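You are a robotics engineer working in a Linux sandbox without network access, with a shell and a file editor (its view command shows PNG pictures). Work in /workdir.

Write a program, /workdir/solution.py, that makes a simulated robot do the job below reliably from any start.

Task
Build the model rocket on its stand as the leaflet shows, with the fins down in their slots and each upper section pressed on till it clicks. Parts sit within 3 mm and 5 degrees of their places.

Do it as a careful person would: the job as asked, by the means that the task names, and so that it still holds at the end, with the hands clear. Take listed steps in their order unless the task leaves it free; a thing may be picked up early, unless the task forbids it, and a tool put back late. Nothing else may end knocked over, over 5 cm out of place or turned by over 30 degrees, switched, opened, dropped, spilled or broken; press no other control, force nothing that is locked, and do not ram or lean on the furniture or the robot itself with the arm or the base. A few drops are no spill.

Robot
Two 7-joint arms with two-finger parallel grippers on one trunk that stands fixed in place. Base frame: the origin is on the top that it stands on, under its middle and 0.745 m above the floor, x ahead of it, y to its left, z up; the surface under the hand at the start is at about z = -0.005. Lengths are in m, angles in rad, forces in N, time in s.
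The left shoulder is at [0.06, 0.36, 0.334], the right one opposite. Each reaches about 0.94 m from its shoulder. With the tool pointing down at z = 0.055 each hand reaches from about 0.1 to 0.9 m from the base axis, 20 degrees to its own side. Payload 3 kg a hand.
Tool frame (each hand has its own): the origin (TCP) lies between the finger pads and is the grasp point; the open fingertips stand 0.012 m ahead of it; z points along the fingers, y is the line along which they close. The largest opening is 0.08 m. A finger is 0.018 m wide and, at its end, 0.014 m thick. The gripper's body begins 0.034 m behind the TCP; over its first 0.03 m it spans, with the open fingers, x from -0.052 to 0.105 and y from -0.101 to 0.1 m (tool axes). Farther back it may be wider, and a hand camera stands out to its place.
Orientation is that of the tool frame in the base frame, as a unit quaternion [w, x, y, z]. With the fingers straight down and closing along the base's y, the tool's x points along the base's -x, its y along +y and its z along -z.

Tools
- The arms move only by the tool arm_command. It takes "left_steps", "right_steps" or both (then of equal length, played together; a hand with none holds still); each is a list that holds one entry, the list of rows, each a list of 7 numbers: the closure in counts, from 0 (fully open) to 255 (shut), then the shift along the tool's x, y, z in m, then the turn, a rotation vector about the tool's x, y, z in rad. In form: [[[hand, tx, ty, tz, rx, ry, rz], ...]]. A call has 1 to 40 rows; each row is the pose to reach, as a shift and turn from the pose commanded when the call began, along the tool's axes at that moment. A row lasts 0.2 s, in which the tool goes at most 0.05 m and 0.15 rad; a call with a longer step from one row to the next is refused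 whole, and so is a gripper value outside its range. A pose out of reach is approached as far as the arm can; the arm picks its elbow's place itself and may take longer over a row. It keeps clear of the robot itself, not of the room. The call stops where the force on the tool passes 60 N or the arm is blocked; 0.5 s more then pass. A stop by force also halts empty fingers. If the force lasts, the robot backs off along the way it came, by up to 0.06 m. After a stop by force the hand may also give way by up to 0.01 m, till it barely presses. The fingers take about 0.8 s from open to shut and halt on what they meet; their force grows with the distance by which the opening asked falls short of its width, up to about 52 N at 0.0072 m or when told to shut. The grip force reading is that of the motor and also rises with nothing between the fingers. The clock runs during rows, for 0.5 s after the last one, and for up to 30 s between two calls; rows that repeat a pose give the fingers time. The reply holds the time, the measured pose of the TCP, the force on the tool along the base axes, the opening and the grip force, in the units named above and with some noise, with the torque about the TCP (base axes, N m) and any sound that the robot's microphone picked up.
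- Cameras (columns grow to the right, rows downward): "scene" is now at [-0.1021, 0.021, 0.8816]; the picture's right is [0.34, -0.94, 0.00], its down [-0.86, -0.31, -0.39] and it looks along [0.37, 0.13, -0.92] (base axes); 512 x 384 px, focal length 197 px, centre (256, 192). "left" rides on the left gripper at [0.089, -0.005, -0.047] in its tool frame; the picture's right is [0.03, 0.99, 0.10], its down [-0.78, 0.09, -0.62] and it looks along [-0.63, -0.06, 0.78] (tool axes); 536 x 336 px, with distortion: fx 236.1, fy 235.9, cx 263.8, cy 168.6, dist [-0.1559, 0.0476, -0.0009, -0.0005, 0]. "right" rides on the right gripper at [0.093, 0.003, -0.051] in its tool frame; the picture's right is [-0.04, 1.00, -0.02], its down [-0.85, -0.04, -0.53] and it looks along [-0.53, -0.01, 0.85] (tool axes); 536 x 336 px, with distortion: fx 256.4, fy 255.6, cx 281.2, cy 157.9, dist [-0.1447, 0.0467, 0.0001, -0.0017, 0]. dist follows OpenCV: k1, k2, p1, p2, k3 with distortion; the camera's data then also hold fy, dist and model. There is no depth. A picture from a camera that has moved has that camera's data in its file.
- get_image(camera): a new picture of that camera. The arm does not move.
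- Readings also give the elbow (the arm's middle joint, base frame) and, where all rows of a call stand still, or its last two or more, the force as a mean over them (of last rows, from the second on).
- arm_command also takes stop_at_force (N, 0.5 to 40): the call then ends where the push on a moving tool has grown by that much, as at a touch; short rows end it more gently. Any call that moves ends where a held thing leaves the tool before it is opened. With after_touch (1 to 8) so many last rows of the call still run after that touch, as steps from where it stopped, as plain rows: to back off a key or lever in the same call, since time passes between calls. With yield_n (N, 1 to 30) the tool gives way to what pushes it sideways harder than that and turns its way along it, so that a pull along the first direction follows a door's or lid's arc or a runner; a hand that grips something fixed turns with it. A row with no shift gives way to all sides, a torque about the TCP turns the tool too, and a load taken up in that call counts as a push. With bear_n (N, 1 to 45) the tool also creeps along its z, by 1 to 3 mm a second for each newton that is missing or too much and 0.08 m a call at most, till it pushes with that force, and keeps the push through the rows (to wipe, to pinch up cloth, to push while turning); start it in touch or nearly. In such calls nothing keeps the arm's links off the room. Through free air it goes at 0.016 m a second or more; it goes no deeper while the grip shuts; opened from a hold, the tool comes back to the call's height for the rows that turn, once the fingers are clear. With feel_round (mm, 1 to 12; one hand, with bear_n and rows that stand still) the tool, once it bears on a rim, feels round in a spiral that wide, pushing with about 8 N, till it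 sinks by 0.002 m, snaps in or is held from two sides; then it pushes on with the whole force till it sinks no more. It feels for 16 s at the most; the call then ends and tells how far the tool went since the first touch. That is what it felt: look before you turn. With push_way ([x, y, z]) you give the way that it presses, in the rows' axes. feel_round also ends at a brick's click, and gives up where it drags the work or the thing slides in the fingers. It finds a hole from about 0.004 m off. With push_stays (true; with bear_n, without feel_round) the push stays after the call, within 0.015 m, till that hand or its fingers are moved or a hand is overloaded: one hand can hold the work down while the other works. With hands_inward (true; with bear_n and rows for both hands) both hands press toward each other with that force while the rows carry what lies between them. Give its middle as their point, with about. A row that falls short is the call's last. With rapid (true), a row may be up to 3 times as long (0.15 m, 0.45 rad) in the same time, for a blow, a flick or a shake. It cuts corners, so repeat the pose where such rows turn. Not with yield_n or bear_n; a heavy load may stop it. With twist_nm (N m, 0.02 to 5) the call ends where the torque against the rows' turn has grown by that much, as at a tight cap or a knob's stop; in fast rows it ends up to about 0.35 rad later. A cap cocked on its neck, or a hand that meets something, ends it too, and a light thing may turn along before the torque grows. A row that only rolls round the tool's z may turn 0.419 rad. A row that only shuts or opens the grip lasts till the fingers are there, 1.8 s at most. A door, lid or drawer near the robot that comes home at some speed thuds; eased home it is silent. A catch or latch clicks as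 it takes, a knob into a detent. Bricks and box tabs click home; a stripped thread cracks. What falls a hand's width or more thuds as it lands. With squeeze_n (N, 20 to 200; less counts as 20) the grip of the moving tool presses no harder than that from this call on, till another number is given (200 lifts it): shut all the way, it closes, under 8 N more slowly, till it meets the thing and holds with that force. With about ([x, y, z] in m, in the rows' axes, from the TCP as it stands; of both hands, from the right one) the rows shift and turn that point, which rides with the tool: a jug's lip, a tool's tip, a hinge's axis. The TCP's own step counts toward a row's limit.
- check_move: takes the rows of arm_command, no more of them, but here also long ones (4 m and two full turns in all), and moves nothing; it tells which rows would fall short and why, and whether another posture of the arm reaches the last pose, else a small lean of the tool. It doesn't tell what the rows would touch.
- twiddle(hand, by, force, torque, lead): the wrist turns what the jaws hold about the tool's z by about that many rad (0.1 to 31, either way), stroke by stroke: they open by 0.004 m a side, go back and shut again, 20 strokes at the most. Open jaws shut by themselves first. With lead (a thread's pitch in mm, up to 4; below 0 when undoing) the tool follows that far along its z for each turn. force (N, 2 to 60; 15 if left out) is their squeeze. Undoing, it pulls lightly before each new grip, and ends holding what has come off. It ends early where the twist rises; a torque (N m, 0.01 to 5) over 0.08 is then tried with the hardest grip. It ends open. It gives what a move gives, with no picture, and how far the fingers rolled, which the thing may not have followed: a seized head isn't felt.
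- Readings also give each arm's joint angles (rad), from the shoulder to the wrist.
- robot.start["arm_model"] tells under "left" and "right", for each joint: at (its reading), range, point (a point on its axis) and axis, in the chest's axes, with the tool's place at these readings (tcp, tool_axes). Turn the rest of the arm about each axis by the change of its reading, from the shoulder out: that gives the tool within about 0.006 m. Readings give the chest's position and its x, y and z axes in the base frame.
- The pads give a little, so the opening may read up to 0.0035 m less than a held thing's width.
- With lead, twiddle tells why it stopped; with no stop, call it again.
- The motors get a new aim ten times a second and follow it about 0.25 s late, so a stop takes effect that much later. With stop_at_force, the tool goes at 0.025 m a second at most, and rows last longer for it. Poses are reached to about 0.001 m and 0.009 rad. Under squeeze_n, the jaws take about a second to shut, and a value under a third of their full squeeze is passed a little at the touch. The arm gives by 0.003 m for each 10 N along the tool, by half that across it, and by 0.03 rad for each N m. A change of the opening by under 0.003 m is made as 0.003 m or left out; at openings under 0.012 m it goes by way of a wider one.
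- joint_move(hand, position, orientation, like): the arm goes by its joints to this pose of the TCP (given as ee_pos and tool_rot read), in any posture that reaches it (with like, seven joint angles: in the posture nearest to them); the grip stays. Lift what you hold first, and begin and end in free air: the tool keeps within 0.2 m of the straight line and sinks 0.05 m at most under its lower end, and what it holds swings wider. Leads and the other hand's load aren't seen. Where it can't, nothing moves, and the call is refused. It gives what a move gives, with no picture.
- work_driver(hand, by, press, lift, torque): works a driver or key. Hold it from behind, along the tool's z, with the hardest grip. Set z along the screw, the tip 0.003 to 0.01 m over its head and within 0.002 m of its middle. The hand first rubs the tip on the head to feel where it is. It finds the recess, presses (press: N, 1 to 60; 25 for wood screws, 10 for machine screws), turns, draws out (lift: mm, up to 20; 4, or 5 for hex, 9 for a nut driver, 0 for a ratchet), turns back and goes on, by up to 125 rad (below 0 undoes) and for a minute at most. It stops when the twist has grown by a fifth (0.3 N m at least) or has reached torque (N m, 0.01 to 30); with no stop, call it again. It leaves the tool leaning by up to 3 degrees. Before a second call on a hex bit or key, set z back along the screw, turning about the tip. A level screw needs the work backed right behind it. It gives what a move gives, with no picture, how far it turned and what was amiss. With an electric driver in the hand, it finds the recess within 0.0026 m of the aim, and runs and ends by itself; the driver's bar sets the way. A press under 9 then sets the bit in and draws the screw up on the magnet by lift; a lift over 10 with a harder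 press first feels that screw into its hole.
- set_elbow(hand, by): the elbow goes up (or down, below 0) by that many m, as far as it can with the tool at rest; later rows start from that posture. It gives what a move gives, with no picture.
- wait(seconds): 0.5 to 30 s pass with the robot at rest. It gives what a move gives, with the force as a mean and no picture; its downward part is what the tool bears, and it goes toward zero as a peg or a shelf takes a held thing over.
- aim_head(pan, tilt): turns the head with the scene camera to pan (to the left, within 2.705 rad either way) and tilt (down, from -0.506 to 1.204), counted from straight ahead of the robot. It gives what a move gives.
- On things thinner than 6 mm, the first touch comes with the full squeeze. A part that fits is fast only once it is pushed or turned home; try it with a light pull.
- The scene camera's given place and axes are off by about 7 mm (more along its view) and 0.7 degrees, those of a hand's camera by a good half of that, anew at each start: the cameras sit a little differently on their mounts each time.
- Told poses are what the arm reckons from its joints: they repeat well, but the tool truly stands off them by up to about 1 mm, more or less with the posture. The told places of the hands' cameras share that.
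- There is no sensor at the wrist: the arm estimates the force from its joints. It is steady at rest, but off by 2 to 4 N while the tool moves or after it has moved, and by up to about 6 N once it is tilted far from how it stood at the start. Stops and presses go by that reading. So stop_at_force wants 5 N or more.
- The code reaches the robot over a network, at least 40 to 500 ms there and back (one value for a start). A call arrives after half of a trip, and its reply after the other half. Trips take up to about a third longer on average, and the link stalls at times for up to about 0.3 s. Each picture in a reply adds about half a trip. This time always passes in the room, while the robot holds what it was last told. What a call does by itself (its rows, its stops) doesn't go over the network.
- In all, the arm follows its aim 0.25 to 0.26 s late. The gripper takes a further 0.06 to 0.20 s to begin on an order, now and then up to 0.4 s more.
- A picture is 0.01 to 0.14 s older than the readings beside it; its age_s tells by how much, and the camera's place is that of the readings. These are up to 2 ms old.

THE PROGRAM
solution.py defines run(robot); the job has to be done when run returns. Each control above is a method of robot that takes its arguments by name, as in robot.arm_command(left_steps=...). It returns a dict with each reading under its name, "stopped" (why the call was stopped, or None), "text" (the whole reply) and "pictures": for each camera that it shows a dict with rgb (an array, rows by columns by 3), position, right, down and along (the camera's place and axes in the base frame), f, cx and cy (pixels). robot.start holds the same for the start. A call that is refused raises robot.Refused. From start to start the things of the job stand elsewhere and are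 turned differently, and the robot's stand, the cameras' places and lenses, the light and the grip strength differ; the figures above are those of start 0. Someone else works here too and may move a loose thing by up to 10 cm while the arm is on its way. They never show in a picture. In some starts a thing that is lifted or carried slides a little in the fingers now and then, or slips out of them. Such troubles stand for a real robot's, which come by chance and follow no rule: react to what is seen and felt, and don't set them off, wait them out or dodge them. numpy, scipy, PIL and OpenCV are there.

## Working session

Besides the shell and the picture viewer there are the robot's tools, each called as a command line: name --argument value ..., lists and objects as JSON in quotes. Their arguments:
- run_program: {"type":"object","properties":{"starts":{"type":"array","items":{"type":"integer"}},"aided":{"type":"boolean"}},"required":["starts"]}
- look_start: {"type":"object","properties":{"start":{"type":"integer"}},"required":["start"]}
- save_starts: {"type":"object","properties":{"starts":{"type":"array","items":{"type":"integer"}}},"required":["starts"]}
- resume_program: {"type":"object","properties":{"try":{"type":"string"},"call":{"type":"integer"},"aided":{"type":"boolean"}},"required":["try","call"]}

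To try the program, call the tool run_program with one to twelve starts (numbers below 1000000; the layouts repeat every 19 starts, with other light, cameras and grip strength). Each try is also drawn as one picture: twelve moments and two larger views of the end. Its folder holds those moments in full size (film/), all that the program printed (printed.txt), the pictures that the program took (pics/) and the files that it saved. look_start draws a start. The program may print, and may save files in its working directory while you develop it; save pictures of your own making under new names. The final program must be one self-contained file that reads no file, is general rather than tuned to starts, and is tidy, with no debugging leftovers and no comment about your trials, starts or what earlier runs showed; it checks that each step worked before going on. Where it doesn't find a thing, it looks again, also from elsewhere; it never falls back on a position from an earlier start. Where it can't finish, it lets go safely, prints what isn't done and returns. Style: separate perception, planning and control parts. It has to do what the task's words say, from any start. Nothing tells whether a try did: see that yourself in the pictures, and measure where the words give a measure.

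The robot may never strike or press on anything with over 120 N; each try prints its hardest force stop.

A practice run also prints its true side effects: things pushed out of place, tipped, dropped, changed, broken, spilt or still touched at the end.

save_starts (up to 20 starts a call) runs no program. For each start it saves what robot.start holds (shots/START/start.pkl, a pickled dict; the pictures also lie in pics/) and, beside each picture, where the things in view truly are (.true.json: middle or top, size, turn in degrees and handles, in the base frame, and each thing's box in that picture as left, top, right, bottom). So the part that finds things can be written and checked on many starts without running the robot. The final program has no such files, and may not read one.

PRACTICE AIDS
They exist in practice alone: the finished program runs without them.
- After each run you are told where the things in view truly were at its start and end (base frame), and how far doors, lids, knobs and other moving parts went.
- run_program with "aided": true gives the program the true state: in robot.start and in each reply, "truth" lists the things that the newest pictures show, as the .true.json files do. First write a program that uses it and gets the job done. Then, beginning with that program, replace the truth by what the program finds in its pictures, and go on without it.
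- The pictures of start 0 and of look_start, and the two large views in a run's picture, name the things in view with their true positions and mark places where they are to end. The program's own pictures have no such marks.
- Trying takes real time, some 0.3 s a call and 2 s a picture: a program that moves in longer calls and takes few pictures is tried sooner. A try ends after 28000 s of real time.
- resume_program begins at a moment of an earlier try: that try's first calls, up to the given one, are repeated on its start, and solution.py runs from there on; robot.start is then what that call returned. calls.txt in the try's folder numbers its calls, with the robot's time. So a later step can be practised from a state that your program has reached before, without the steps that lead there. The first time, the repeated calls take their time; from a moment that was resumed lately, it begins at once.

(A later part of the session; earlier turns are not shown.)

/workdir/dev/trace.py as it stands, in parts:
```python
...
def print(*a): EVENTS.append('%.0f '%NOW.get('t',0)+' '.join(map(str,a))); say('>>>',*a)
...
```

View /workdir/runs/017_start1/fit0.jpg

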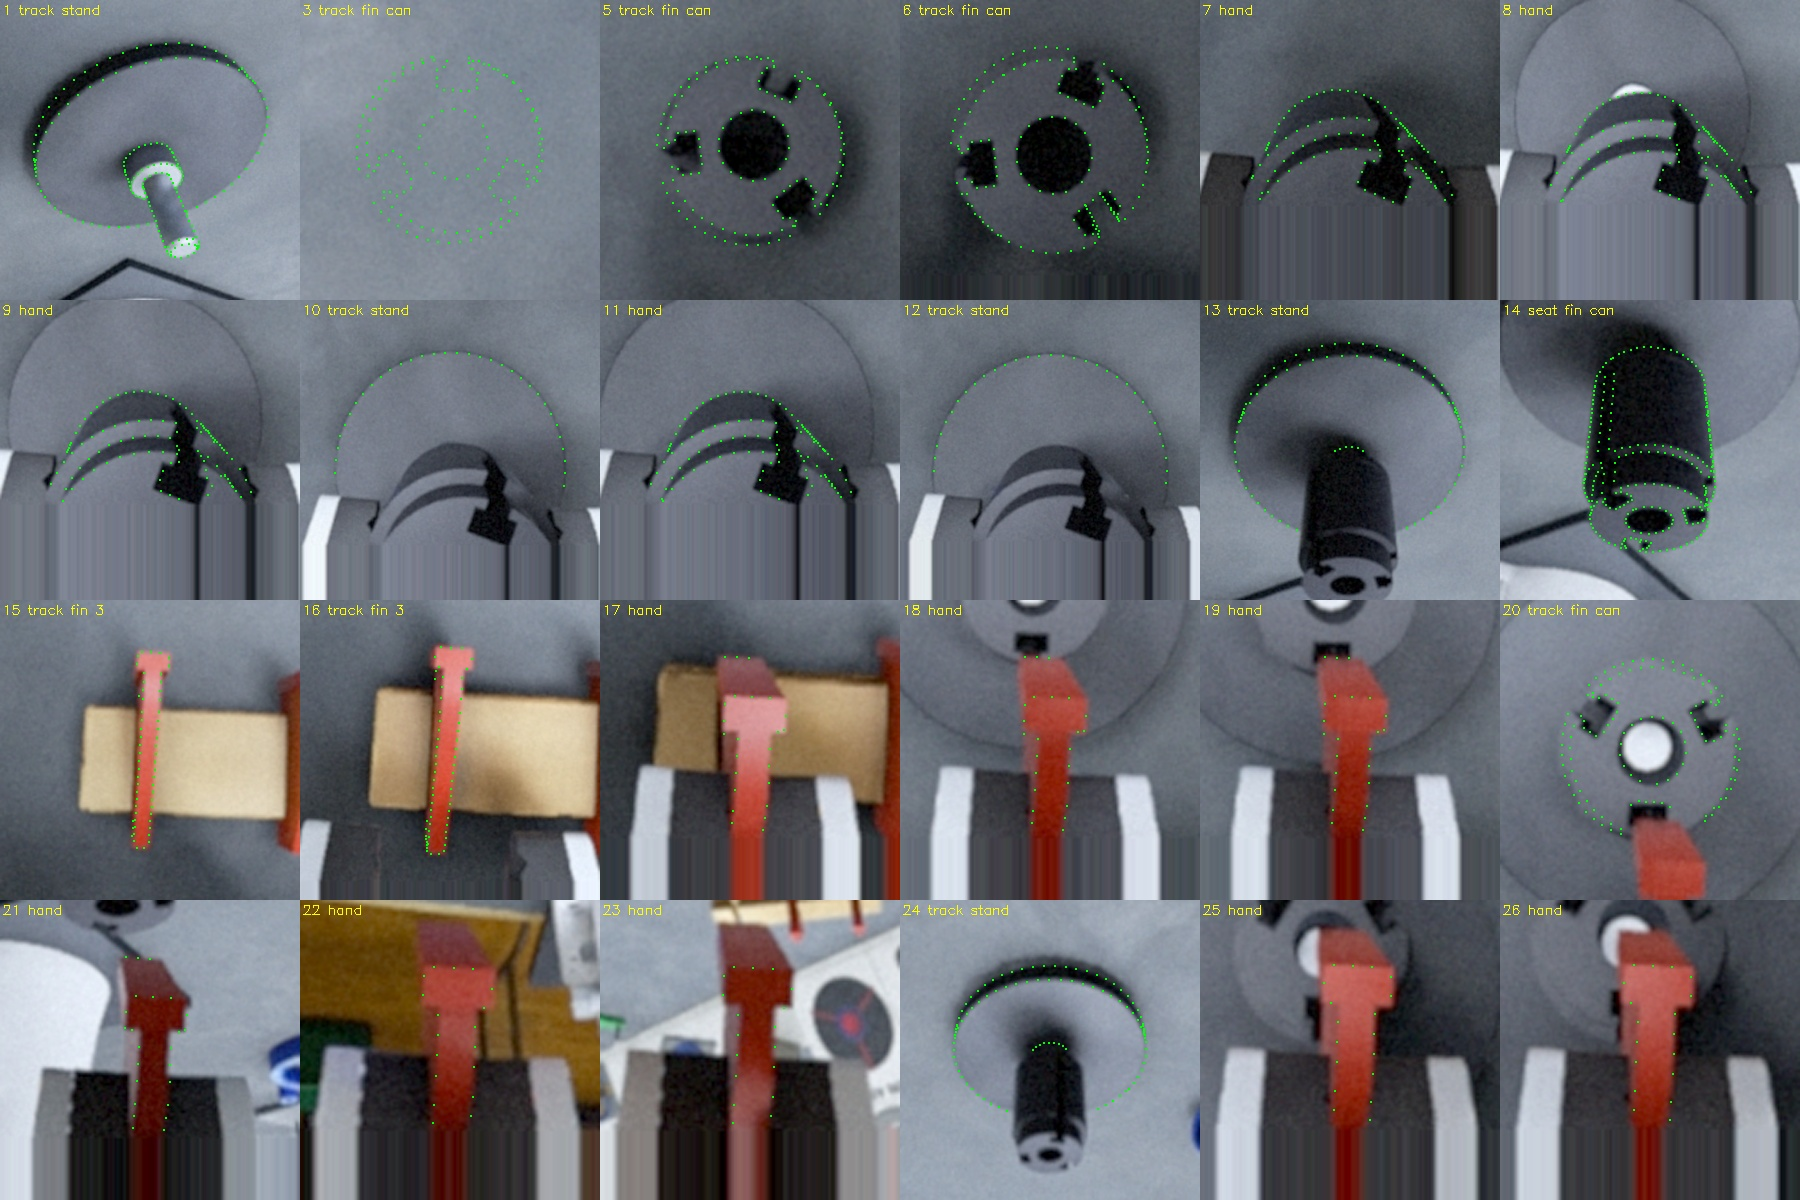

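```bash
cd /workdir; cat src/22_views.py src/24_fit.py src/25_find.py
```

```text
# ======================================================================================
# PERCEPTION: pictures, and the edges of a shape in them
# ======================================================================================

def told_pose(picture):
    """A picture's camera pose as the robot tells it: x right, y down, z ahead."""
    u, _, vt = np.linalg.svd(np.stack([picture[k] for k in ("right", "down", "along")], 1))
    return pose(u @ vt, picture["position"])


def pick(image, pixels):
    """The image's values at (column, row) positions of any array shape."""
    flat = pixels.reshape(-1, 2).astype(np.float32)
    grid = np.zeros((len(flat) // 512 + 1, 512, 2), np.float32)
    grid.reshape(-1, 2)[:len(flat)] = flat
    values = cv2.remap(image, grid, None, cv2.INTER_LINEAR, borderMode=cv2.BORDER_REPLICATE)
    return values.reshape((-1,) + image.shape[2:])[:len(flat)].reshape(pixels.shape[:-1] + image.shape[2:])


def grain_of(tones):
    """Each pixel's edge direction as a vector of the doubled angle, up to 1 long."""
    gx, gy = (cv2.Sobel(tones, cv2.CV_32F, i, 1 - i) / 8 for i in (1, 0))
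    xx, yy, xy = (gx * gx).sum(2), (gy * gy).sum(2), (gx * gy).sum(2)
    field = np.dstack([xx - yy, 2 * xy]) / (xx + yy + 16)[..., None]
    return np.pad(cv2.GaussianBlur(field, (0, 0), 0.7)[1:-1, 1:-1], ((1, 1), (1, 1), (0, 0)))


class View:
    """A picture with its camera. A hand camera's view also knows its tool and fingers."""

    # Brightness and two colour differences; colour counts more, as shadows have none.
    CHANNELS = np.array([[0.33, 0.34, 0.33], [0.9, -0.9, 0], [-0.4, -0.4, 0.8]], np.float32)

    def __init__(self, picture, tool=None, opening=0.0):
        self.picture, self.rgb = picture, np.ascontiguousarray(picture["rgb"])
        self.size = np.array(self.rgb.shape[1::-1])
        self.focal = np.array([picture["f"], picture.get("fy", picture["f"])], float)
        self.centre = np.array([picture["cx"], picture["cy"]], float) - 0.5
        self.dist = np.array(picture.get("dist", np.zeros(5)), float)
        self.tool, self.opening = tool, opening
        self.told = told_pose(picture)
        self.place(self.told)
        self.smooth = cv2.GaussianBlur(self.rgb.astype(np.float32), (0, 0), 0.7)
        self.tones = self.smooth @ self.CHANNELS.T
        self.screens = [] if tool is None else [Thing(fingers(round(opening / MM)), tool)]

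    def grain(self):
        return grain_of(self.tones)

    def colours(self):
        """A mask for each colour name, judged against the grey of the table."""
        top = self.smooth.max(2)
        plain = (self.smooth.min(2) > 0.7 * top) & (top > 60) & (top < 240)
        grey = np.median(self.smooth[plain][::7], 0) if plain.any() else np.float32(128)
        hue, purity, light = cv2.split(cv2.cvtColor(self.smooth / grey, cv2.COLOR_RGB2HSV))
        masks = {"red": ((hue < 22) | (hue > 338)) & (purity > 0.28) & (light > 0.2),
                 "wood": (hue > 22) & (hue < 90) & (purity > 0.13) & (light > 0.4),
                 "blue": (hue > 195) & (hue < 245) & (purity > 0.22) & (light > 0.2),
                 "black": light < 0.5,
                 "paper": (purity < 0.2) & (light > 1.1),
                 "any": (purity > 0.35) & (light > 0.4)}
        return {name: mask.astype(np.float32) for name, mask in masks.items()}

    def place(self, T):
        self.pose, self.to_camera, self.eye = T, inv(T), T[:3, 3]

    def pixels(self, local):
        """Where points given in the camera's frame show."""
        k1, k2, p1, p2, k3 = self.dist.tolist()
        depth = np.maximum(local[..., 2], 1e-4)
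        x, y = local[..., 0] / depth, local[..., 1] / depth
        r2 = np.minimum(x * x + y * y, 4.0)
        radial = 1 + r2 * (k1 + r2 * (k2 + r2 * k3))
        bent = [x * radial + 2 * p1 * x * y + p2 * (r2 + 2 * x * x),
                y * radial + p1 * (r2 + 2 * y * y) + 2 * p2 * x * y]
        return np.stack(bent, -1) * self.focal + self.centre

    def project(self, points):
        return self.pixels(apply(self.to_camera, points))

    def frames(self, points, border=3):
        """Whether the points lie inside the picture."""
        local = apply(self.to_camera, points)
        pixels = self.pixels(local)
        ahead = local[..., 2] > 0.6 * norm(local[..., :2])
        return ahead & (pixels > border).all(-1) & (pixels < self.size - 1 - border).all(-1)

    def shows(self, points, others=()):
        """Whether the points lie in the picture, hidden by no finger and by none of the things."""
        shown = self.frames(points)
        rays = unit(points - self.eye)
        for thing in self.screens + list(others):
            way = thing.middle - self.eye
            near = shown & (way @ way - (rays @ way) ** 2 < (thing.reach + 0.003) ** 2)
            if near.any():
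                shown[near] = ~thing.kind.shape.hides(thing.local(points[near]), thing.local(self.eye), 2 * MM)
        return shown

    def local_rays(self, pixels):
        seen = ((np.asarray(pixels, float) - self.centre) / self.focal).reshape(-1, 1, 2)
        steps = (cv2.TERM_CRITERIA_COUNT, 30, 0)
        flat = cv2.undistortPointsIter(seen, np.eye(3), self.dist, None, None, steps)[:, 0]
        return unit(np.c_[flat, np.ones(len(flat))])

    def on_level(self, pixels, z):
        """Where the rays through the pixels meet a level; far away if they do not."""
        rays = self.local_rays(pixels) @ self.pose[:3, :3].T
        return self.eye + rays * ((z - self.eye[2]) / np.minimum(rays[:, 2:], -1e-3))


class Trace:
    """The edge points of a thing that a view shows, and the picture's edges near them."""

    def __init__(self, view, thing, others=(), most=1000):
        self.view, shape, T = view, thing.kind.shape, thing.scaled
        eye = thing.local(view.eye)
        points, ways, shown = shape.edges(eye)
        shown &= np.arange(len(points)) % (len(points) // most + 1) == 0
        shown &= abs(np.sum(ways * unit(eye - points), 1)) < 0.97
        shown[shown] = view.shows(apply(T, points[shown]), others)
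        shown[shown] = ~shape.hides(points[shown], eye, -0.15 * MM)
        self.points = points[shown]
        self.local = apply(view.to_camera @ T, self.points)
        self.pixels = view.pixels(self.local)
        way = unit(view.project(apply(T, self.points + 1e-4 * ways[shown])) - self.pixels)
        self.normals = way[:, ::-1] * [1, -1]

    def support(self, offsets):
        """How well the picture's edges run along the points, for each shift in the base frame."""
        nx, ny = self.normals.T
        local = self.local + (offsets @ self.view.pose[:3, :3])[:, None]
        grain = pick(self.view.grain, self.view.pixels(local.astype(np.float32)))
        return grain.reshape(len(offsets), -1) @ np.c_[nx * nx - ny * ny, 2 * nx * ny].ravel() / len(nx)

    def match(self, reach):
        """Takes the best edge within that many pixels across each point."""
        steps = np.arange(-reach - 1, reach + 1.01, 0.5)
        sideways = self.normals[:, None, None, ::-1] * [1, -1] * np.array([-1.2, 0, 1.2])[:, None]
        grid = self.pixels[:, None, None] + self.normals[:, None, None] * steps[:, None, None] + sideways
        profile = pick(self.view.tones, grid).mean(2)
        slope = norm(profile[:, 2:] - profile[:, :-2])
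        left, middle, right = slope[:, :-2], slope[:, 1:-1], slope[:, 2:]
        merit = ((middle >= left) & (middle > right)) * middle / (middle + 12)
        best = (merit * np.exp(-(steps[2:-2] / reach) ** 2)).argmax(1)
        rows = np.arange(len(best))
        a, b, c = left[rows, best], middle[rows, best], right[rows, best]
        offset = steps[2:-2][best] + np.clip(0.25 * (c - a) / np.maximum(2 * b - a - c, 1e-6), -.25, .25)
        self.found = self.pixels + self.normals * offset[:, None]
        self.weights = np.clip((b - 2) / 6, 0, 1) * (merit[rows, best] > 0)
        return self

    def misses(self, to_camera):
        """Distances in pixels from the matched edges, for a pose in the camera's frame."""
        return np.sum((self.view.pixels(apply(to_camera, self.points)) - self.found) * self.normals, 1)


def robust_solve(misses, weights, x, width, noise=1.0, rounds=4):
    """Minimises the misses, with little regard for those beyond width, plus |x| squared.

    Returns the solution and its covariance."""
    base, start = misses(x), x
    J = np.stack([(misses(x + step) - base) / 1e-3 for step in np.eye(len(x)) * 1e-3], 1)
    for _ in range(rounds):
        miss = base + J @ (x - start)
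        w = weights / (1 + (miss / width) ** 2) ** 2 / noise ** 2
        H = J.T @ (J * w[:, None]) + np.eye(len(x))
        x = x - np.linalg.solve(H, J.T @ (w * miss) + x)
    return x, np.linalg.inv(H)


# ======================================================================================
# PERCEPTION: fitting a thing to pictures
# ======================================================================================

def traces(thing, views, others=(), most=1000):
    """The thing's traces in those views that show enough of it past the other things."""
    found = [Trace(view, thing, others, most) for view in views]
    return [trace for trace in found if len(trace.points) >= 15]


def edge_support(found, offsets=np.zeros((1, 3))):
    """How well the traces lie on edges, from 0 to 1, for each shift of the thing."""
    if not found:
        return np.zeros(len(offsets))
    return np.average([trace.support(offsets) for trace in found], 0, [len(t.points) for t in found])


def slide(guesses, views, offsets, others=()):
    """The guess, shifted by one of the offsets, whose edges the views bear out best."""
    best, best_merit = guesses[0], -np.inf
    for guess in guesses:
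        merit = edge_support(traces(guess, views, others, 200), offsets)
        merit = merit - 0.03 * norm(offsets) / max(norm(offsets).max(), MM)
        if merit.max() > best_merit:
            best, best_merit = guess.at(shift(offsets[merit.argmax()]) @ guess.pose), merit.max()
    return best


def fit(thing, views, spread, others=(), about=None, expected=None, reaches=(4, 3, 2, 2)):
    """Draws the thing onto the edges near it.

    spread tells how far it may be off the expected pose: three shifts and three turns in the
    frame about (by default, the base's axes at its middle), and its size."""
    about = shift(thing.middle) if about is None else about
    expected = thing.pose if expected is None else expected
    spread = np.maximum(spread, 1e-6)
    view_spread = 0.25 * MM * min(1.0, np.ptp([view.eye for view in views], axis=0).max() / 0.2 + 0.1)

    def moved(x):
        step = x[:7] * spread
        return Thing(thing.kind, about @ from_step(step) @ inv(about) @ expected, thing.size + step[6])

    def misses(x):
        T, slips = moved(x).scaled, x[7:].reshape(-1, 3) * view_spread
        return np.concatenate([t.misses(t.view.to_camera @ shift(slips[views.index(t.view)]) @ T)
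                               for t in found])

    x = np.zeros(7 + 3 * len(views))
    x[:6] = to_step(inv(about) @ thing.pose @ inv(expected) @ about) / spread[:6]
    for reach in reaches:
        found = [trace.match(reach) for trace in traces(moved(x), views, others)]
        if found:
            weights = np.concatenate([t.weights * min(1, 0.15 / t.local[:, 2].mean()) for t in found])
            x = robust_solve(misses, weights, x, 0.4 * reach)[0]
    return moved(x)


# ======================================================================================
# PERCEPTION: finding things on the table
# ======================================================================================

WORK_AREA = np.array([[-0.08, -0.9], [0.75, 0.9]])


def inside(area, points):
    return ((points[..., :2] > area[0]) & (points[..., :2] < area[1])).all(-1)


def level_grid(area, level, step):
    """Points that cover the area on a level; x grows along the rows."""
    x, y = (np.arange(low, high, step) for low, high in np.transpose(area))
    return np.stack(np.meshgrid(x, y, [level]), -1)[:, :, 0]


def colour_votes(colour, points, views, others):
    """For each point, in how many views it has that colour and in how many it shows."""
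    votes, looks = np.zeros((2, len(points)))
    for view in views:
        shown = view.shows(points, others)
        votes += pick(view.colours[colour], view.project(points)) * shown
        looks += shown
    return votes, looks


def colour_share(thing, views, others):
    """The share of the thing's spots that have its colour."""
    kind, sums = thing.kind, np.zeros(2)
    if kind.colour is None:
        return 1.0
    for view in views:
        facing = turn("z", bearing(thing.local(view.eye)) * isinstance(kind.shape, Turned))
        sums += np.sum(colour_votes(kind.colour, apply(thing.scaled @ facing, kind.spots), [view], others), 1)
    return sums[0] / max(sums[1], 1)


def clarity(thing, views, others=()):
    """How clearly the thing's edges show at its pose: about 1 or more where it truly is."""
    return edge_support(traces(thing, views, others))[0] / thing.kind.clarity


def likeness(thing, views, others=()):
    return clarity(thing, views, others) * min(1, 0.3 + 1.2 * colour_share(thing, views, others))


def nearest_views(point, views, others, count=3):
    showing = (view for view in sorted(views, key=lambda view: norm(view.eye - point))
               if view.frames(point, 12) and view.shows(point[None], others)[0])
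    return list(itertools.islice(showing, count))


def thin_out(points, merit, distance):
    """The best points that keep that distance from each other, best first."""
    kept = []
    for i in np.argsort(-merit):
        if not kept or norm(points[kept] - points[i]).min() > distance:
            kept.append(i)
    return points[kept]


def colour_patches(kind, level, views, others, area):
    """Points on a level where the views agree on a lone patch of the kind's colour and girth."""
    points, halo = [np.zeros((0, 3))], Turned.ring(0.05, 0, np.arange(16) * np.pi / 8)[0]
    for view in views:
        mask = view.colours[kind.colour]
        radius = cv2.distanceTransform(mask.astype(np.uint8), cv2.DIST_L2, 5)
        rows, columns = np.nonzero((radius > 0) & (radius == cv2.dilate(radius, np.ones((9, 9)))))
        if len(rows):
            peaks = view.on_level(np.c_[columns, rows], level)
            girth = radius[rows, columns] * norm(peaks - view.eye) / view.focal[0] / MM
            peaks = peaks[(girth > kind.girth[0]) & (girth < kind.girth[1]) & inside(area, peaks)]
            lone = pick(np.maximum(mask, view.colours["any"]), view.project(peaks[:, None] + halo)).mean(1) < 0.5
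            points.append(peaks[lone & view.shows(peaks, others)])
    points = np.vstack(points)
    votes, looks = colour_votes(kind.colour, points, views, others)
    agreed = votes > 0.4 * looks
    merit = votes / (looks + 1) - 0.3 * norm(points[:, :2] - np.mean(area, 0))
    return thin_out(points[agreed], merit[agreed], 0.022)


def ring_centres(radius, level, views, area):
    """Points on a level round which the views show a ring of about that radius, the clearest first."""
    step = 0.002
    grid = level_grid(area, level, step)
    framed = [view.frames(grid)[..., None] for view in views]
    grain = sum(grain_of(pick(view.tones, view.project(grid))) * seen for view, seen in zip(views, framed))
    grain = grain / (sum(framed) + 1)
    y, x = np.mgrid[-36:37, -36:37] * step
    doubled, merit = 2 * np.arctan2(y, x), 0
    for scale in (0.95, 1.0, 1.05):
        ring = np.exp(-((np.hypot(x, y) - radius * scale) / step) ** 2)
        merit = np.maximum(merit, cv2.filter2D(grain[..., 0], -1, ring * np.cos(doubled) / ring.sum())
                           + cv2.filter2D(grain[..., 1], -1, ring * np.sin(doubled) / ring.sum()))
    peaks = (merit > 0.04) & (merit == cv2.dilate(merit, np.ones((15, 15))))
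    return thin_out(grid[peaks], merit[peaks], 0.03)


def at_rest(kind, rest, size):
    return Thing(kind, pose(rest[:3, :3], rest[:3, 3] * size), size)


def examine(model, anchor, place, views, others, doubt):
    """Likely poses of a resting thing whose anchor point lies near the place, with their likeness."""
    span = 2 * np.pi if not model.stands_round else THIRD if model.kind is CAN else 0.1
    guesses = [model.at(shift(place) @ T @ shift(-anchor) @ model.pose)
               for T in turn("z", np.arange(0, span, 0.21))]
    near = nearest_views(place, views, others, 5)
    for first in range(0, len(guesses), 10):
        thing = slide(guesses[first:first + 10], near[:2], lattice([0.012, 0.012, 0], 0.003), others)
        if clarity(thing, near[:2], others) > 0.3:
            sized = [Thing(thing.kind, thing.pose, thing.size + change) for change in {-doubt[1], 0, doubt[1]}]
            thing = slide(sized, near[:3], lattice([0.012, 0.012, 0], 0.0015), others)
            thing = fit(thing, near, [0.004, 0.004, doubt[0], 0, 0, 0.15, doubt[1]], others)
            yield likeness(thing, near, others), thing


def find(kind, size, floor, views, others, area=WORK_AREA, doubt=(0.001, 0.0)):
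    """The thing of that kind that rests on the table within the area, or None.

    doubt tells how far the table's height and the thing's size may be off."""
    best, best_merit = None, 0.72
    for rest in kind.rests:
        model = at_rest(kind, rest, size)
        if kind.colour is None:
            radius, height = kind.shape.side[1] * size
            anchor, places = UP * height, ring_centres(radius, floor + height, views, area)
        else:
            spot = kind.spots[0] * ([rest[2, 0], 0, 1] if isinstance(kind.shape, Turned) else 1)
            anchor = apply(model.scaled, spot)
            places = colour_patches(kind, floor + anchor[2], views, others, area)
        for rank, place in enumerate(places[:50]):
            if rank >= 5 and best_merit > 0.85:
                break
            for merit, thing in examine(model, anchor, place, views, others, doubt):
                if merit > best_merit:
                    best, best_merit = thing, merit
        if best_merit > 0.85:
            break
    return best


def slot_in_holder(holder, slot, size, flipped=False):
    """The pose of a fin that stands in the middle of that slot (-1, 0 or 1) of the holder."""
    across = turn("z", -np.pi / 2 if flipped else np.pi / 2)
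    return holder.place(50 * slot, 0, 8) @ across @ shift(-26.5 * MM * size, 0, 0)


def fin_in_holder(holder, size, views, others):
    """A fin that stands in a slot of the holder and is none of the other things, or None."""
    for slot in (-1, 0, 1):
        guesses = [Thing(FIN, slot_in_holder(holder, slot, size, flipped), size) for flipped in (False, True)]
        near = nearest_views(guesses[0].middle, views, others, 5)
        if near and all(norm(t.middle - guesses[0].middle) > 0.025 for t in others if t.kind is FIN):
            offsets = lattice([0.002, 0.014, 0], 0.001) @ holder.pose[:3, :3].T
            fin = fit(slide(guesses, near, offsets, others), near, [.002, .002, .001, 0, 0, .02, 0], others)
            if likeness(fin, near, others) > 0.65:
                return fin
    return None


def table_lines(floor, views):
    """Long straight edges at the table's level that two views agree on, as (pose along x, length)."""
    finder, found = cv2.createLineSegmentDetector(cv2.LSD_REFINE_NONE), []
    step, origin = 0.003, np.array([0.1, -1.1, floor])
    grid = level_grid([origin[:2], (1.06, 1.09)], floor, step)
    for number, view in enumerate(views):
        plan = pick(view.tones[..., 0].copy(), view.project(grid))
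        lines = finder.detect(plan.astype(np.uint8))[0]
        for ends in [] if lines is None else lines.reshape(-1, 2, 2):
            a, b = origin + step * np.c_[ends, [0, 0]]
            if norm(b - a) > 0.14 and view.frames((a + b) / 2):
                found.append((number, a, b))
    kept = []
    for number, a, b in sorted(found, key=lambda line: -norm(line[2] - line[1])):
        T = frame(UP, b - a, (a + b) / 2)
        mates = {n for n, *ends in found if (abs(apply(inv(T), ends)) < [0.4, 0.012, 1]).all()}
        if len(mates) > 1 and not any((abs(apply(inv(K), [a, b])) < [length / 2 + 0.1, 0.008, 1]).all()
                                      for K, length in kept):
            kept.append((T, norm(b - a)))
    return kept


def find_leaflets(floor, views, others):
    """The leaflets on their easels; the front or back edge of each lies on a line of the table."""
    found = []
    for line, length in table_lines(floor, views):
        offsets = lattice([abs(length / 2 - 0.21) + 0.1, 0, 0], 0.006) @ line[:3, :3].T
        for yaw, edge in itertools.product((0, np.pi), (0.096, -0.096)):
            guesses = [Thing(LEAFLET, line @ turn("z", yaw) @ shift(0, edge * size, 0), size)
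                       for size in np.arange(0.91, 1.1, 0.03)]
            if colour_share(guesses[3], views, others) > 0.2:
                near = nearest_views(guesses[3].middle, views, (), 5) or views
                leaflet = fit(slide(guesses, near, offsets), near, [.01, .01, .002, 0, 0, .03, .03],
                              reaches=(8, 5, 3))
                found.append((likeness(leaflet, near), leaflet))
    kept = []
    for merit, leaflet in sorted(found, key=lambda pair: -pair[0]):
        apart = all(norm(leaflet.middle - known.middle) > 0.25 for known in kept)
        if apart and merit > 0.63 and leaflet.middle[0] > 0.2:
            kept.append(leaflet)
    return kept


def find_clutter(floor, views, others):
    """Low boxes round all else that lies on the table and is coloured or black."""
    step, boxes = 0.006, []
    rows = level_grid(WORK_AREA, floor + 0.008, step)
    grid = rows.reshape(-1, 3)
    marks = sum(pick(np.maximum(view.colours["any"], view.colours["black"]), view.project(grid))
                * view.frames(grid) for view in views)
    taken = marks > 0.7 * np.maximum(sum(view.frames(grid) for view in views), 2)
    taken[taken] = colour_votes("any", grid[taken], views, others)[1] > 1
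    for thing in others:
        taken &= norm((grid - thing.middle)[:, :2]) > min(thing.reach, 0.14) + 0.005
    mask = taken.reshape(rows.shape[:2]).astype(np.uint8)
    for outline in cv2.findContours(mask, cv2.RETR_LIST, cv2.CHAIN_APPROX_SIMPLE)[0]:
        middle, sides, angle = cv2.minAreaRect(outline)
        if 1 < max(sides) < 0.16 / step:
            a, b = (np.array(sides) + 1) * step / 2
            kind = Kind("clutter", Blocks([box((-a, a), (-b, b), (0, 0.03))], 1.0, []))
            boxes.append(Thing(kind, shift(*(WORK_AREA[0] + np.array(middle) * step), floor)
                               @ turn("z", np.radians(angle))))
    return boxes
```

```bash
cd /workdir; grep -v '^$' runs/017_start6/printed.txt | awk '$1>395' | cut -c1-150; echo; grep -v '^$' runs/017_start8/printed.txt | awk '$1>70 && $1<125' | cut -c1-150
```

```text
 397.3    reply 253 ['heard: snap']
 398.7    stop {'speed': 0.006, 'stop_at_force': 32} [-0.2, 0.6, 16.9] [-0.2  2.  -7. ]
 476.6 track 55 stand True [-0.0, -0.4, -0.7] [0.0, -0.0, 0.0] like 1.13
 476.6 on_rocket 56 body tube ('h 1.2 like 1.45', [0.1, 1.8])
 476.6 === CHOOSE call 260 payload bay right lean -65 hold 0.7 cost 2.2 body tube 0s
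 548.1 track 57 payload bay True [-1.9, 0.7, 1.6] [0.0, -0.0, -0.9] like 1.47
 552.5 track 58 payload bay True [0.1, 0.0, 0.2] [0.1, -0.0, 0.0] like 1.53
 563.7 in_hand 59 payload bay SLID [-0.2, -0.0, -0.2] [0.0, 0.6, 0.0] clar 1.58 w 0.0333
 576.4 in_hand 60 payload bay SLID [5.3, -0.0, 3.3] [0.0, -1.4, -0.0] clar 1.44 w 0.0311
 579.6 in_hand 61 payload bay SLID [-0.7, 0.1, 0.4] [-0.0, 0.0, 0.1] clar 1.48 w 0.0311
 583.8 in_hand 62 payload bay  [0.0, 0.0, -0.0] [-0.0, 0.0, 0.1] clar 1.47 w 0.0311
 583.8 track 63 body tube False [0.0, 0.0, 0.0] [0.0, 0.0, 0.0] like 0.21
 586.0 >>> Looking again: body tube is not where it was.
 591.0 in_hand 64 payload bay  [0.7, -0.1, -0.4] [0.0, 0.1, -0.1] clar 1.60 w 0.0311
 596.4 in_hand 65 payload bay  [0.1, 0.1, -0.1] [-0.0, 0.1, 0.1] clar 1.64 w 0.0311
 601.7 in_hand 66 payload bay  [0.8, -0.1, -0.9] [0.0, 1.2, -0.1] clar 1.59 w 0.0311
 601.7 track 67 stand True [1.3, 0.4, -0.3] [0.1, 0.1, 0.0] like 1.10
 607.6 in_hand 68 payload bay  [0.8, -0.1, -0.5] [0.0, 0.2, -0.0] clar 1.45 w 0.0311
 611.5 in_hand 69 payload bay  [0.0, 0.0, 0.1] [-0.0, -0.4, 0.1] clar 1.53 w 0.0311
 611.5 track 70 body tube False [0.0, 0.0, 0.0] [0.0, 0.0, 0.0] like 0.15
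 613.8 >>> Looking again: body tube is not where it was.
 615.8    reply 314 ['heard: thud, thud', 'stopped (right hand): the held thing left the tool; the commanded pose is now the measured one']
 617.2 >>> Looking again: payload bay has slipped out of the fingers.
 638.4 survey 71 3 {} missing ['payload bay']
 690.3 survey 72 8 {'payload bay': [0.531, -0.376, 0.014]} missing []
 690.3 === CHOOSE call 358 payload bay right lean -85 hold 0.6 cost 0.9 body tube 2s
 698.5 track 73 payload bay True [-0.6, 1.2, 0.3] [0.0, -0.0, 0.6] like 1.40
 703.1 track 74 payload bay True [0.0, 0.1, 0.2] [0.0, -0.0, -0.0] like 1.39
 712.0 in_hand 75 payload bay SLID [-3.6, -0.2, 10.4] [0.0, 7.6, -0.0] clar 1.54 w 0.0399
 720.6 in_hand 76 payload bay  [0.7, 0.2, -0.9] [-0.0, 0.5, 0.0] clar 1.37 w 0.0395
 724.6 in_hand 77 payload bay  [0.1, 0.1, -0.6] [-0.0, 0.0, 0.0] clar 1.34 w 0.0395
 724.6 track 78 body tube False [0.0, 0.0, 0.0] [0.0, 0.0, 0.0] like 0.01
 726.8 >>> Looking again: body tube is not where it was.
 732.5 in_hand 79 payload bay SLID [7.8, 0.2, -4.4] [-0.0, 2.6, 0.1] clar 1.53 w 0.0395
 738.2 in_hand 80 payload bay  [-0.1, 0.0, 0.1] [-0.0, 0.2, 0.0] clar 1.50 w 0.0395
 738.2 track 81 stand False [0.0, 0.0, 0.0] [0.0, 0.0, 0.0] like 0.05
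 742.0 in_hand 82 payload bay SLID [-0.5, 0.1, 0.1] [-0.0, -1.7, 0.0] clar 1.60 w 0.0395
 745.9 in_hand 83 payload bay  [0.0, 0.0, 0.0] [-0.0, -0.0, 0.0] clar 1.54 w 0.0395
 750.6 in_hand 84 payload bay  [-0.0, -0.0, 0.0] [0.0, -0.0, 0.0] clar 1.53 w 0.0395
 750.6 survey 85 3 {} missing ['stand', 'fin can', 'fin 1', 'fin 2', 'fin 3', 'body tube', 'payload bay']
 795.9 in_hand 86 payload bay SLID [-2.3, 0.1, -0.0] [-0.0, 7.4, 0.0] clar 1.56 w 0.0395
 800.3 in_hand 87 payload bay  [-0.0, -0.0, -0.0] [0.0, 0.1, 0.0] clar 1.58 w 0.0395
 805.1 in_hand 88 payload bay  [0.0, -0.1, -0.1] [0.0, 0.1, -0.0] clar 1.61 w 0.0395
 809.7 in_hand 89 payload bay  [0.0, -0.0, -0.1] [0.0, 0.0, 0.0] clar 1.59 w 0.0395
 809.7 survey 90 8 {'fin 1': [0.699, 0.568, 0.017], 'fin 2': [0.698, 0.574, 0.017], 'fin 3': [0.731, 0.584, 0.017], 'body tube': [0.75, -0.512, 0.017]
 841.1 in_hand 91 payload bay  [-0.1, -0.1, 0.4] [0.0, -0.6, -0.0] clar 1.54 w 0.0395
 847.0 in_hand 92 payload bay  [-0.1, -0.1, 0.2] [0.0, -0.2, -0.0] clar 1.55 w 0.0395
 851.4 in_hand 93 payload bay  [-0.0, -0.1, 0.3] [0.0, -0.5, 0.0] clar 1.56 w 0.0395
 851.4 survey 94 3 {} missing ['stand', 'fin can', 'payload bay']
 859.0 in_hand 95 payload bay  [-0.1, -0.1, 0.3] [0.0, -0.4, 0.0] clar 1.58 w 0.0395
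 864.8 in_hand 96 payload bay  [-0.0, -0.1, 0.4] [0.0, -0.7, -0.0] clar 1.46 w 0.0395
 872.0 in_hand 97 payload bay  [0.1, -0.0, -0.1] [0.0, 0.0, 0.0] clar 1.60 w 0.0395
 872.0 survey 98 3 {'fin can': [0.432, 0.167, 0.018]} missing ['stand', 'payload bay']
 882.1 in_hand 99 payload bay SLID [-4.0, -0.1, 0.9] [0.0, -2.5, -0.0] clar 1.57 w 0.0395
 886.1 in_hand 100 payload bay  [0.0, -0.0, -0.0] [0.0, 0.0, 0.0] clar 1.55 w 0.0395
 891.4 in_hand 101 payload bay  [-0.1, -0.0, 0.0] [0.0, -0.0, 0.0] clar 1.47 w 0.0395
 891.4 survey 102 3 {} missing ['stand', 'payload bay']
 894.7    reply 459 ['heard: thud', 'stopped (right hand): the held thing left the tool; the commanded pose is now the measured one']
 896.0 >>> Looking again: payload bay has slipped out of the fingers.
 917.0 survey 103 3 {} missing ['stand', 'payload bay']

  72.0 track 1 stand True [-0.0, -0.3, -2.8] [0.1, 0.2, 0.1] like 1.00
  72.0 gauge [0.002 0.993] -> 0.0013 0.9743 [ 0.15  -0.053  0.036]
  72.0 === CHOOSE call 49 fin can right lean -30 hold 0.9 cost 1.7 stand 1s
  79.8 track 3 fin can True [2.6, -0.8, 1.8] [0.1, 0.1, -12.5] like 1.05
  79.8 >>> Looking again: fin can is not where it was.
  81.3 === CHOOSE call 55 fin can right lean -20 hold 0.6 cost 1.7 stand 1s
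  87.5 track 4 fin can True [-0.5, -0.8, 0.0] [-0.1, 0.1, 12.3] like 1.07
  87.5 >>> Looking again: fin can is not where it was.
  89.1 === CHOOSE call 62 fin can right lean -30 hold 0.9 cost 1.6 stand 1s
  96.5 track 5 fin can True [0.4, 0.8, 0.3] [0.1, 0.0, -13.3] like 1.02
  96.5 >>> Looking again: fin can is not where it was.
  98.5 === CHOOSE call 70 fin can right lean -20 hold 0.6 cost 1.7 stand 1s
 106.0 track 6 fin can True [-0.4, -0.8, -0.2] [-0.0, 0.0, 13.2] like 1.10
 106.0 >>> Looking again: fin can is not where it was.
 107.6 === CHOOSE call 78 fin can right lean -30 hold 0.9 cost 1.6 stand 1s
 114.9 track 7 fin can True [0.5, 0.6, 0.1] [0.0, -0.1, -0.2] like 1.09
 121.3 track 8 fin can True [-0.2, 0.1, -0.4] [-0.1, -0.2, -0.2] like 1.16
```

```bash
cd /workdir; grep -v '^$' runs/017_start9/printed.txt | awk '($1>225 && $1<300) || $1>370' | grep -v 'in_hand.*  \[' | cut -c1-140; ls runs/017_start9/pics | head -5; ls runs/017_start9/pics | wc -l
```

```text
 240.9 track 30 fin can True [1.3, -1.5, 0.1] [-0.1, -0.0, 0.7] like 0.99
 244.9 track 32 fin can True [-0.1, -0.3, 0.2] [-0.0, -0.1, -0.2] like 0.76
 250.2 track 34 fin can False [0.0, 0.0, 0.0] [0.0, 0.0, 0.0] like 0.47
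 252.4 >>> Looking again: fin can is not where it was.
 266.9 track 38 stand True [-0.8, 1.2, -0.2] [-0.0, -0.1, 0.0] like 1.18
 273.5 track 41 fin can True [0.7, -1.0, 0.1] [-0.0, -0.0, 0.1] like 0.83
 276.2 track 43 fin can True [-0.0, -0.2, -0.0] [-0.0, -0.0, -0.1] like 0.78
 279.7   entered [0.1, 0.2, -6.4]
 286.6    stop {'speed': 0.01, 'stop_at_force': 8} [0.3, -0.5, 8.2] [-0.2 -0.4  0.9]
 286.6   lowered [0.3, -0.5, 0.1]
 294.5 track 44 stand True [-1.2, 2.0, -1.0] [0.0, -0.0, 0.0] like 1.36
 294.5 on_rocket 45 fin 2 ('h -1.7 like 1.45', [-0.6, -1.3])
 294.5 === CHOOSE call 198 fin 1 right lean 8 hold 0.0 cost 3.0 fin can 0s
 370.1    stop {'speed': 0.01, 'stop_at_force': 8} [0.3, -0.5, 9.5] [0.1 0.  0.6]
 370.1   lowered [-0.9, -0.8, 1.5]
 376.9 track 58 stand True [0.0, 1.2, -1.5] [-0.0, -0.0, -0.0] like 0.94
 376.9 on_rocket 59 fin 1 ('h -1.5 like 1.52', [0.6, -2.9])
 376.9 === CHOOSE call 246 body tube right lean -75 hold 0.3 cost 2.3 fin can 0s
 385.1 track 60 body tube True [0.3, 0.8, 0.5] [-0.2, 0.0, 0.0] like 1.37
 389.2 track 61 body tube True [0.1, -0.0, -0.0] [-0.1, 0.0, -0.0] like 1.37
 408.4 track 65 fin can False [0.0, 0.0, 0.0] [0.0, 0.0, 0.0] like 0.03
 410.3 >>> Looking again: fin can is not where it was.
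 469.2 track 69 stand True [-1.5, -0.3, 2.6] [-0.1, -0.1, -0.0] like 1.17
 484.4 track 72 fin can False [0.0, 0.0, 0.0] [0.0, 0.0, 0.0] like 0.10
 486.4 >>> Looking again: fin can is not where it was.
 502.6 track 76 stand True [-0.2, -0.1, 0.3] [0.0, -0.1, 0.1] like 1.14
 514.2 track 79 fin can False [0.0, 0.0, 0.0] [0.0, 0.0, 0.0] like 0.14
 516.1 >>> Looking again: fin can is not where it was.
 530.8    stop {'speed': 0.008, 'stop_at_force': 5} [-0.0, -0.0, 4.9] [ 0.   0.4 -0.4]
 534.5 === CHOOSE call 322 body tube right lean -65 hold 0.0 cost 0.6 fin can 0s
 538.8 track 81 body tube True [-0.4, 2.8, 0.3] [0.0, 0.1, -0.0] like 1.49
 542.9 track 82 body tube True [-0.1, 0.1, 0.2] [-0.0, -0.2, 0.0] like 1.52
 560.0 in_hand 84 body tube SLID [-1.5, 0.0, 0.2] [-0.0, -1.9, 0.1] clar 1.30 w 0.0385
 563.6 track 86 fin can False [0.0, 0.0, 0.0] [0.0, 0.0, 0.0] like 0.57
 565.5 >>> Looking again: fin can is not where it was.
 582.7 track 90 stand True [-0.1, 0.1, -0.5] [0.0, -0.2, 0.1] like 1.17
 595.7 track 93 fin can False [0.0, 0.0, 0.0] [0.0, 0.0, 0.0] like 0.19
 597.7 >>> Looking again: fin can is not where it was.
 615.0 track 97 stand True [-0.0, 0.1, -0.0] [-0.0, -0.1, 0.0] like 1.14
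 628.1 track 100 fin can False [0.0, 0.0, 0.0] [0.0, 0.0, 0.0] like 0.38
 630.0 >>> Looking again: fin can is not where it was.
 643.6    stop {'speed': 0.008, 'stop_at_force': 5} [1.0, -0.6, 5.8] [-1.3  0.1  0.1]
 647.4 === CHOOSE call 399 body tube left lean -65 hold 0.0 cost 0.1 fin can 0s
 667.9 track 102 body tube False [0.0, 0.0, 0.0] [0.0, 0.0, 0.0] like 0.01
 667.9 >>> Looking again: body tube is not where it was.
 684.1 survey 103 3 {'body tube': [0.437, -0.132, 0.011]} missing ['payload bay']
 684.1 === CHOOSE call 421 body tube left lean -65 hold 0.0 cost 0.1 fin can 1s
 691.3 track 104 body tube True [-0.7, 0.8, 0.4] [0.1, -0.1, -0.1] like 1.43
 695.5 track 105 body tube True [0.1, -0.1, 0.1] [0.0, -0.0, -0.0] like 1.48
 714.6 track 109 fin can True [-2.0, 9.1, 0.5] [-0.1, -0.0, 5.5] like 0.93
 721.4 track 111 fin can False [0.0, 0.0, 0.0] [0.0, 0.0, 0.0] like 0.55
 724.0 >>> Looking again: fin can is not where it was.
 729.8    why it found no way there; nothing moved
 729.8    REFUSED hop left [-0.124 -0.152 -0.852 -2.625  1.227  2.512  0.288] [ 0.268 -0.486 -1.433 -2.759  2.538  3.466 -1.358]
 729.8    why it found no way there; nothing moved
 729.8    REFUSED hop left [-0.124 -0.152 -0.852 -2.625  1.227  2.512  0.288] [ 0.268 -0.486 -1.433 -2.759  2.538  3.466 -1.358]
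 736.3    why it found no way there; nothing moved
 736.3    REFUSED hop left [ 0.272 -0.497 -1.429 -2.761  2.51   3.475 -1.323] [ 0.294  0.134 -1.186 -2.609  1.816  3.196 -0.691]
 751.7 in_hand 114 body tube SLID [-1.5, -0.1, 0.6] [0.1, -1.0, -0.1] clar 1.33 w 0.0389
 751.7 track 115 stand True [3.4, -10.0, 0.7] [-0.0, 0.1, -0.1] like 1.28
 767.9 track 118 fin can True [-2.6, 0.8, 0.3] [-0.1, 0.2, 33.8] like 1.06
 771.4 track 120 fin can True [2.0, -1.7, 0.4] [0.1, -0.3, -26.3] like 0.98
 778.0 track 122 fin can True [4.5, -2.4, 0.3] [0.1, -0.0, -15.2] like 0.94
 778.0   peck [-0.3, -0.8, 0.7] seen [-5.5, 1.7, 0.4] miss [4.9, 0.3, 0.0]
 785.4 track 124 fin can True [-4.1, 1.8, 0.2] [-0.0, 0.0, 3.4] like 0.90
 785.4   peck [-1.9, 1.0, 0.5] seen [2.1, -0.8, 0.2] miss [-2.6, -0.2, 0.0]
 790.4   entered [-0.3, 0.2, -6.1]
 793.4    stop {'speed': 0.01, 'stop_at_force': 8} [-0.2, -0.4, 9.7] [ 1.6 -0.8  4.3]
 793.4   lowered [0.3, -0.2, 1.8]
 795.6    reply 496 ['heard: snap']
 796.9    stop {'speed': 0.006, 'stop_at_force': 20} [-0.7, -0.4, 16.7] [-0.9 -1.3  3. ]
 805.4 track 125 stand True [-0.4, 1.3, -0.4] [-0.0, -0.0, -0.0] like 1.43
 805.4 on_rocket 126 body tube ('h -2.1 like 1.21', [1.1, -1.0])
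000_left.json
000_left.png
000_right.json
000_right.png
000_scene.json
266
```

```bash
cd /workdir; ls runs/017_start6/pics | tail -8; cat runs/017_start6/pics/050_*.json | head -c 1500; echo; grep -n get_image runs/017_start6/calls.txt | sed -n '44,66p' | cut -c1-100;  grep -n get_image runs/017_start9/calls.txt | awk '{print NR, $0}' | sed -n '28,32p;48,52p;63,66p;76,90p' | cut -c1-100
```

```text
565_right.json
565_right.png
568_right.json
568_right.png
571_right.json
571_right.png
574_right.json
574_right.png
cat: 'runs/017_start6/pics/050_*.json': No such file or directory
grep: runs/017_start6/calls.txt: No such file or directory
grep: runs/017_start9/calls.txt: No such file or directory
```

```bash
cd /workdir; cat runs/017_start6/pics/574_right.json | tr -d ' \n' | head -c 900; echo; cat > /tmp/m.py <<'E'
import sys,glob,json,cv2,numpy as np
run=sys.argv[1]; F=sorted(glob.glob(f'/workdir/runs/{run}/pics/*.png'))[3:]
idx=[int(a) for a in sys.argv[2:]]
T=[]
for i in idx:
    im=cv2.imread(F[i]); cv2.putText(im,'%d %s'%(i,F[i].split('/')[-1]),(2,14),0,.5,(0,255,255),1); T.append(im)
while len(T)%3: T.append(T[0]*0)
cv2.imwrite('/workdir/v/a.png',np.vstack([np.hstack(T[i:i+3]) for i in range(0,len(T),3)])); print(len(F))
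E
python /tmp/m.py 017_start6 50 51 52 53 54 55 56 57 58 59 60 61
```

```text
{"position":[0.4969,-0.123,0.5796],"right":[-0.0022,0.9992,0.0407],"down":[0.9995,0.0035,-0.0305],"along":[-0.0306,0.0406,-0.9987],"f":293.4,"cx":264.9,"cy":170.8,"fy":293.3,"dist":[-0.1388,0.031,0.0027,0.0007,0],"model":"radial","age_s":0.022}
132
```

View /workdir/v/a.png

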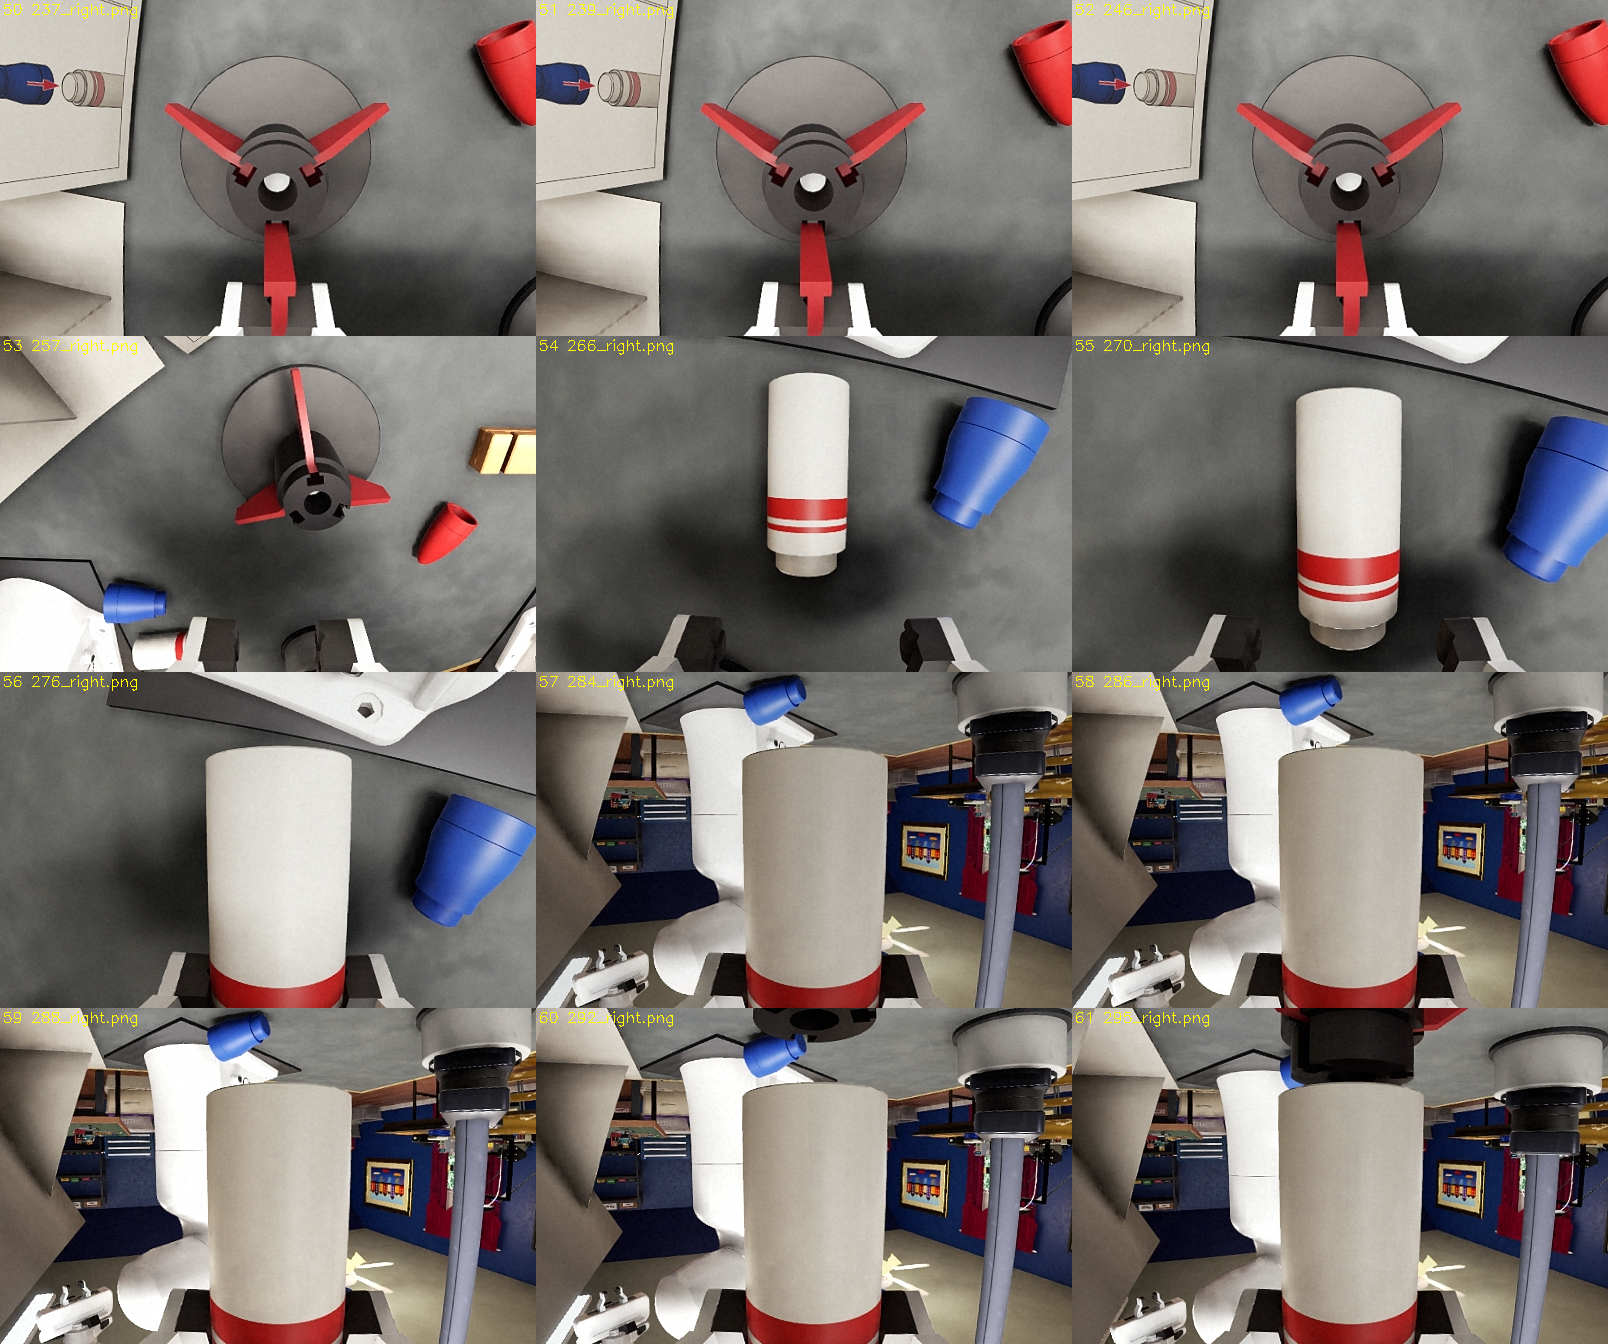

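```bash
cd /workdir; python /tmp/m.py 017_start6 69 70 71 72 77 78 93 94 95
```

```text
132
```

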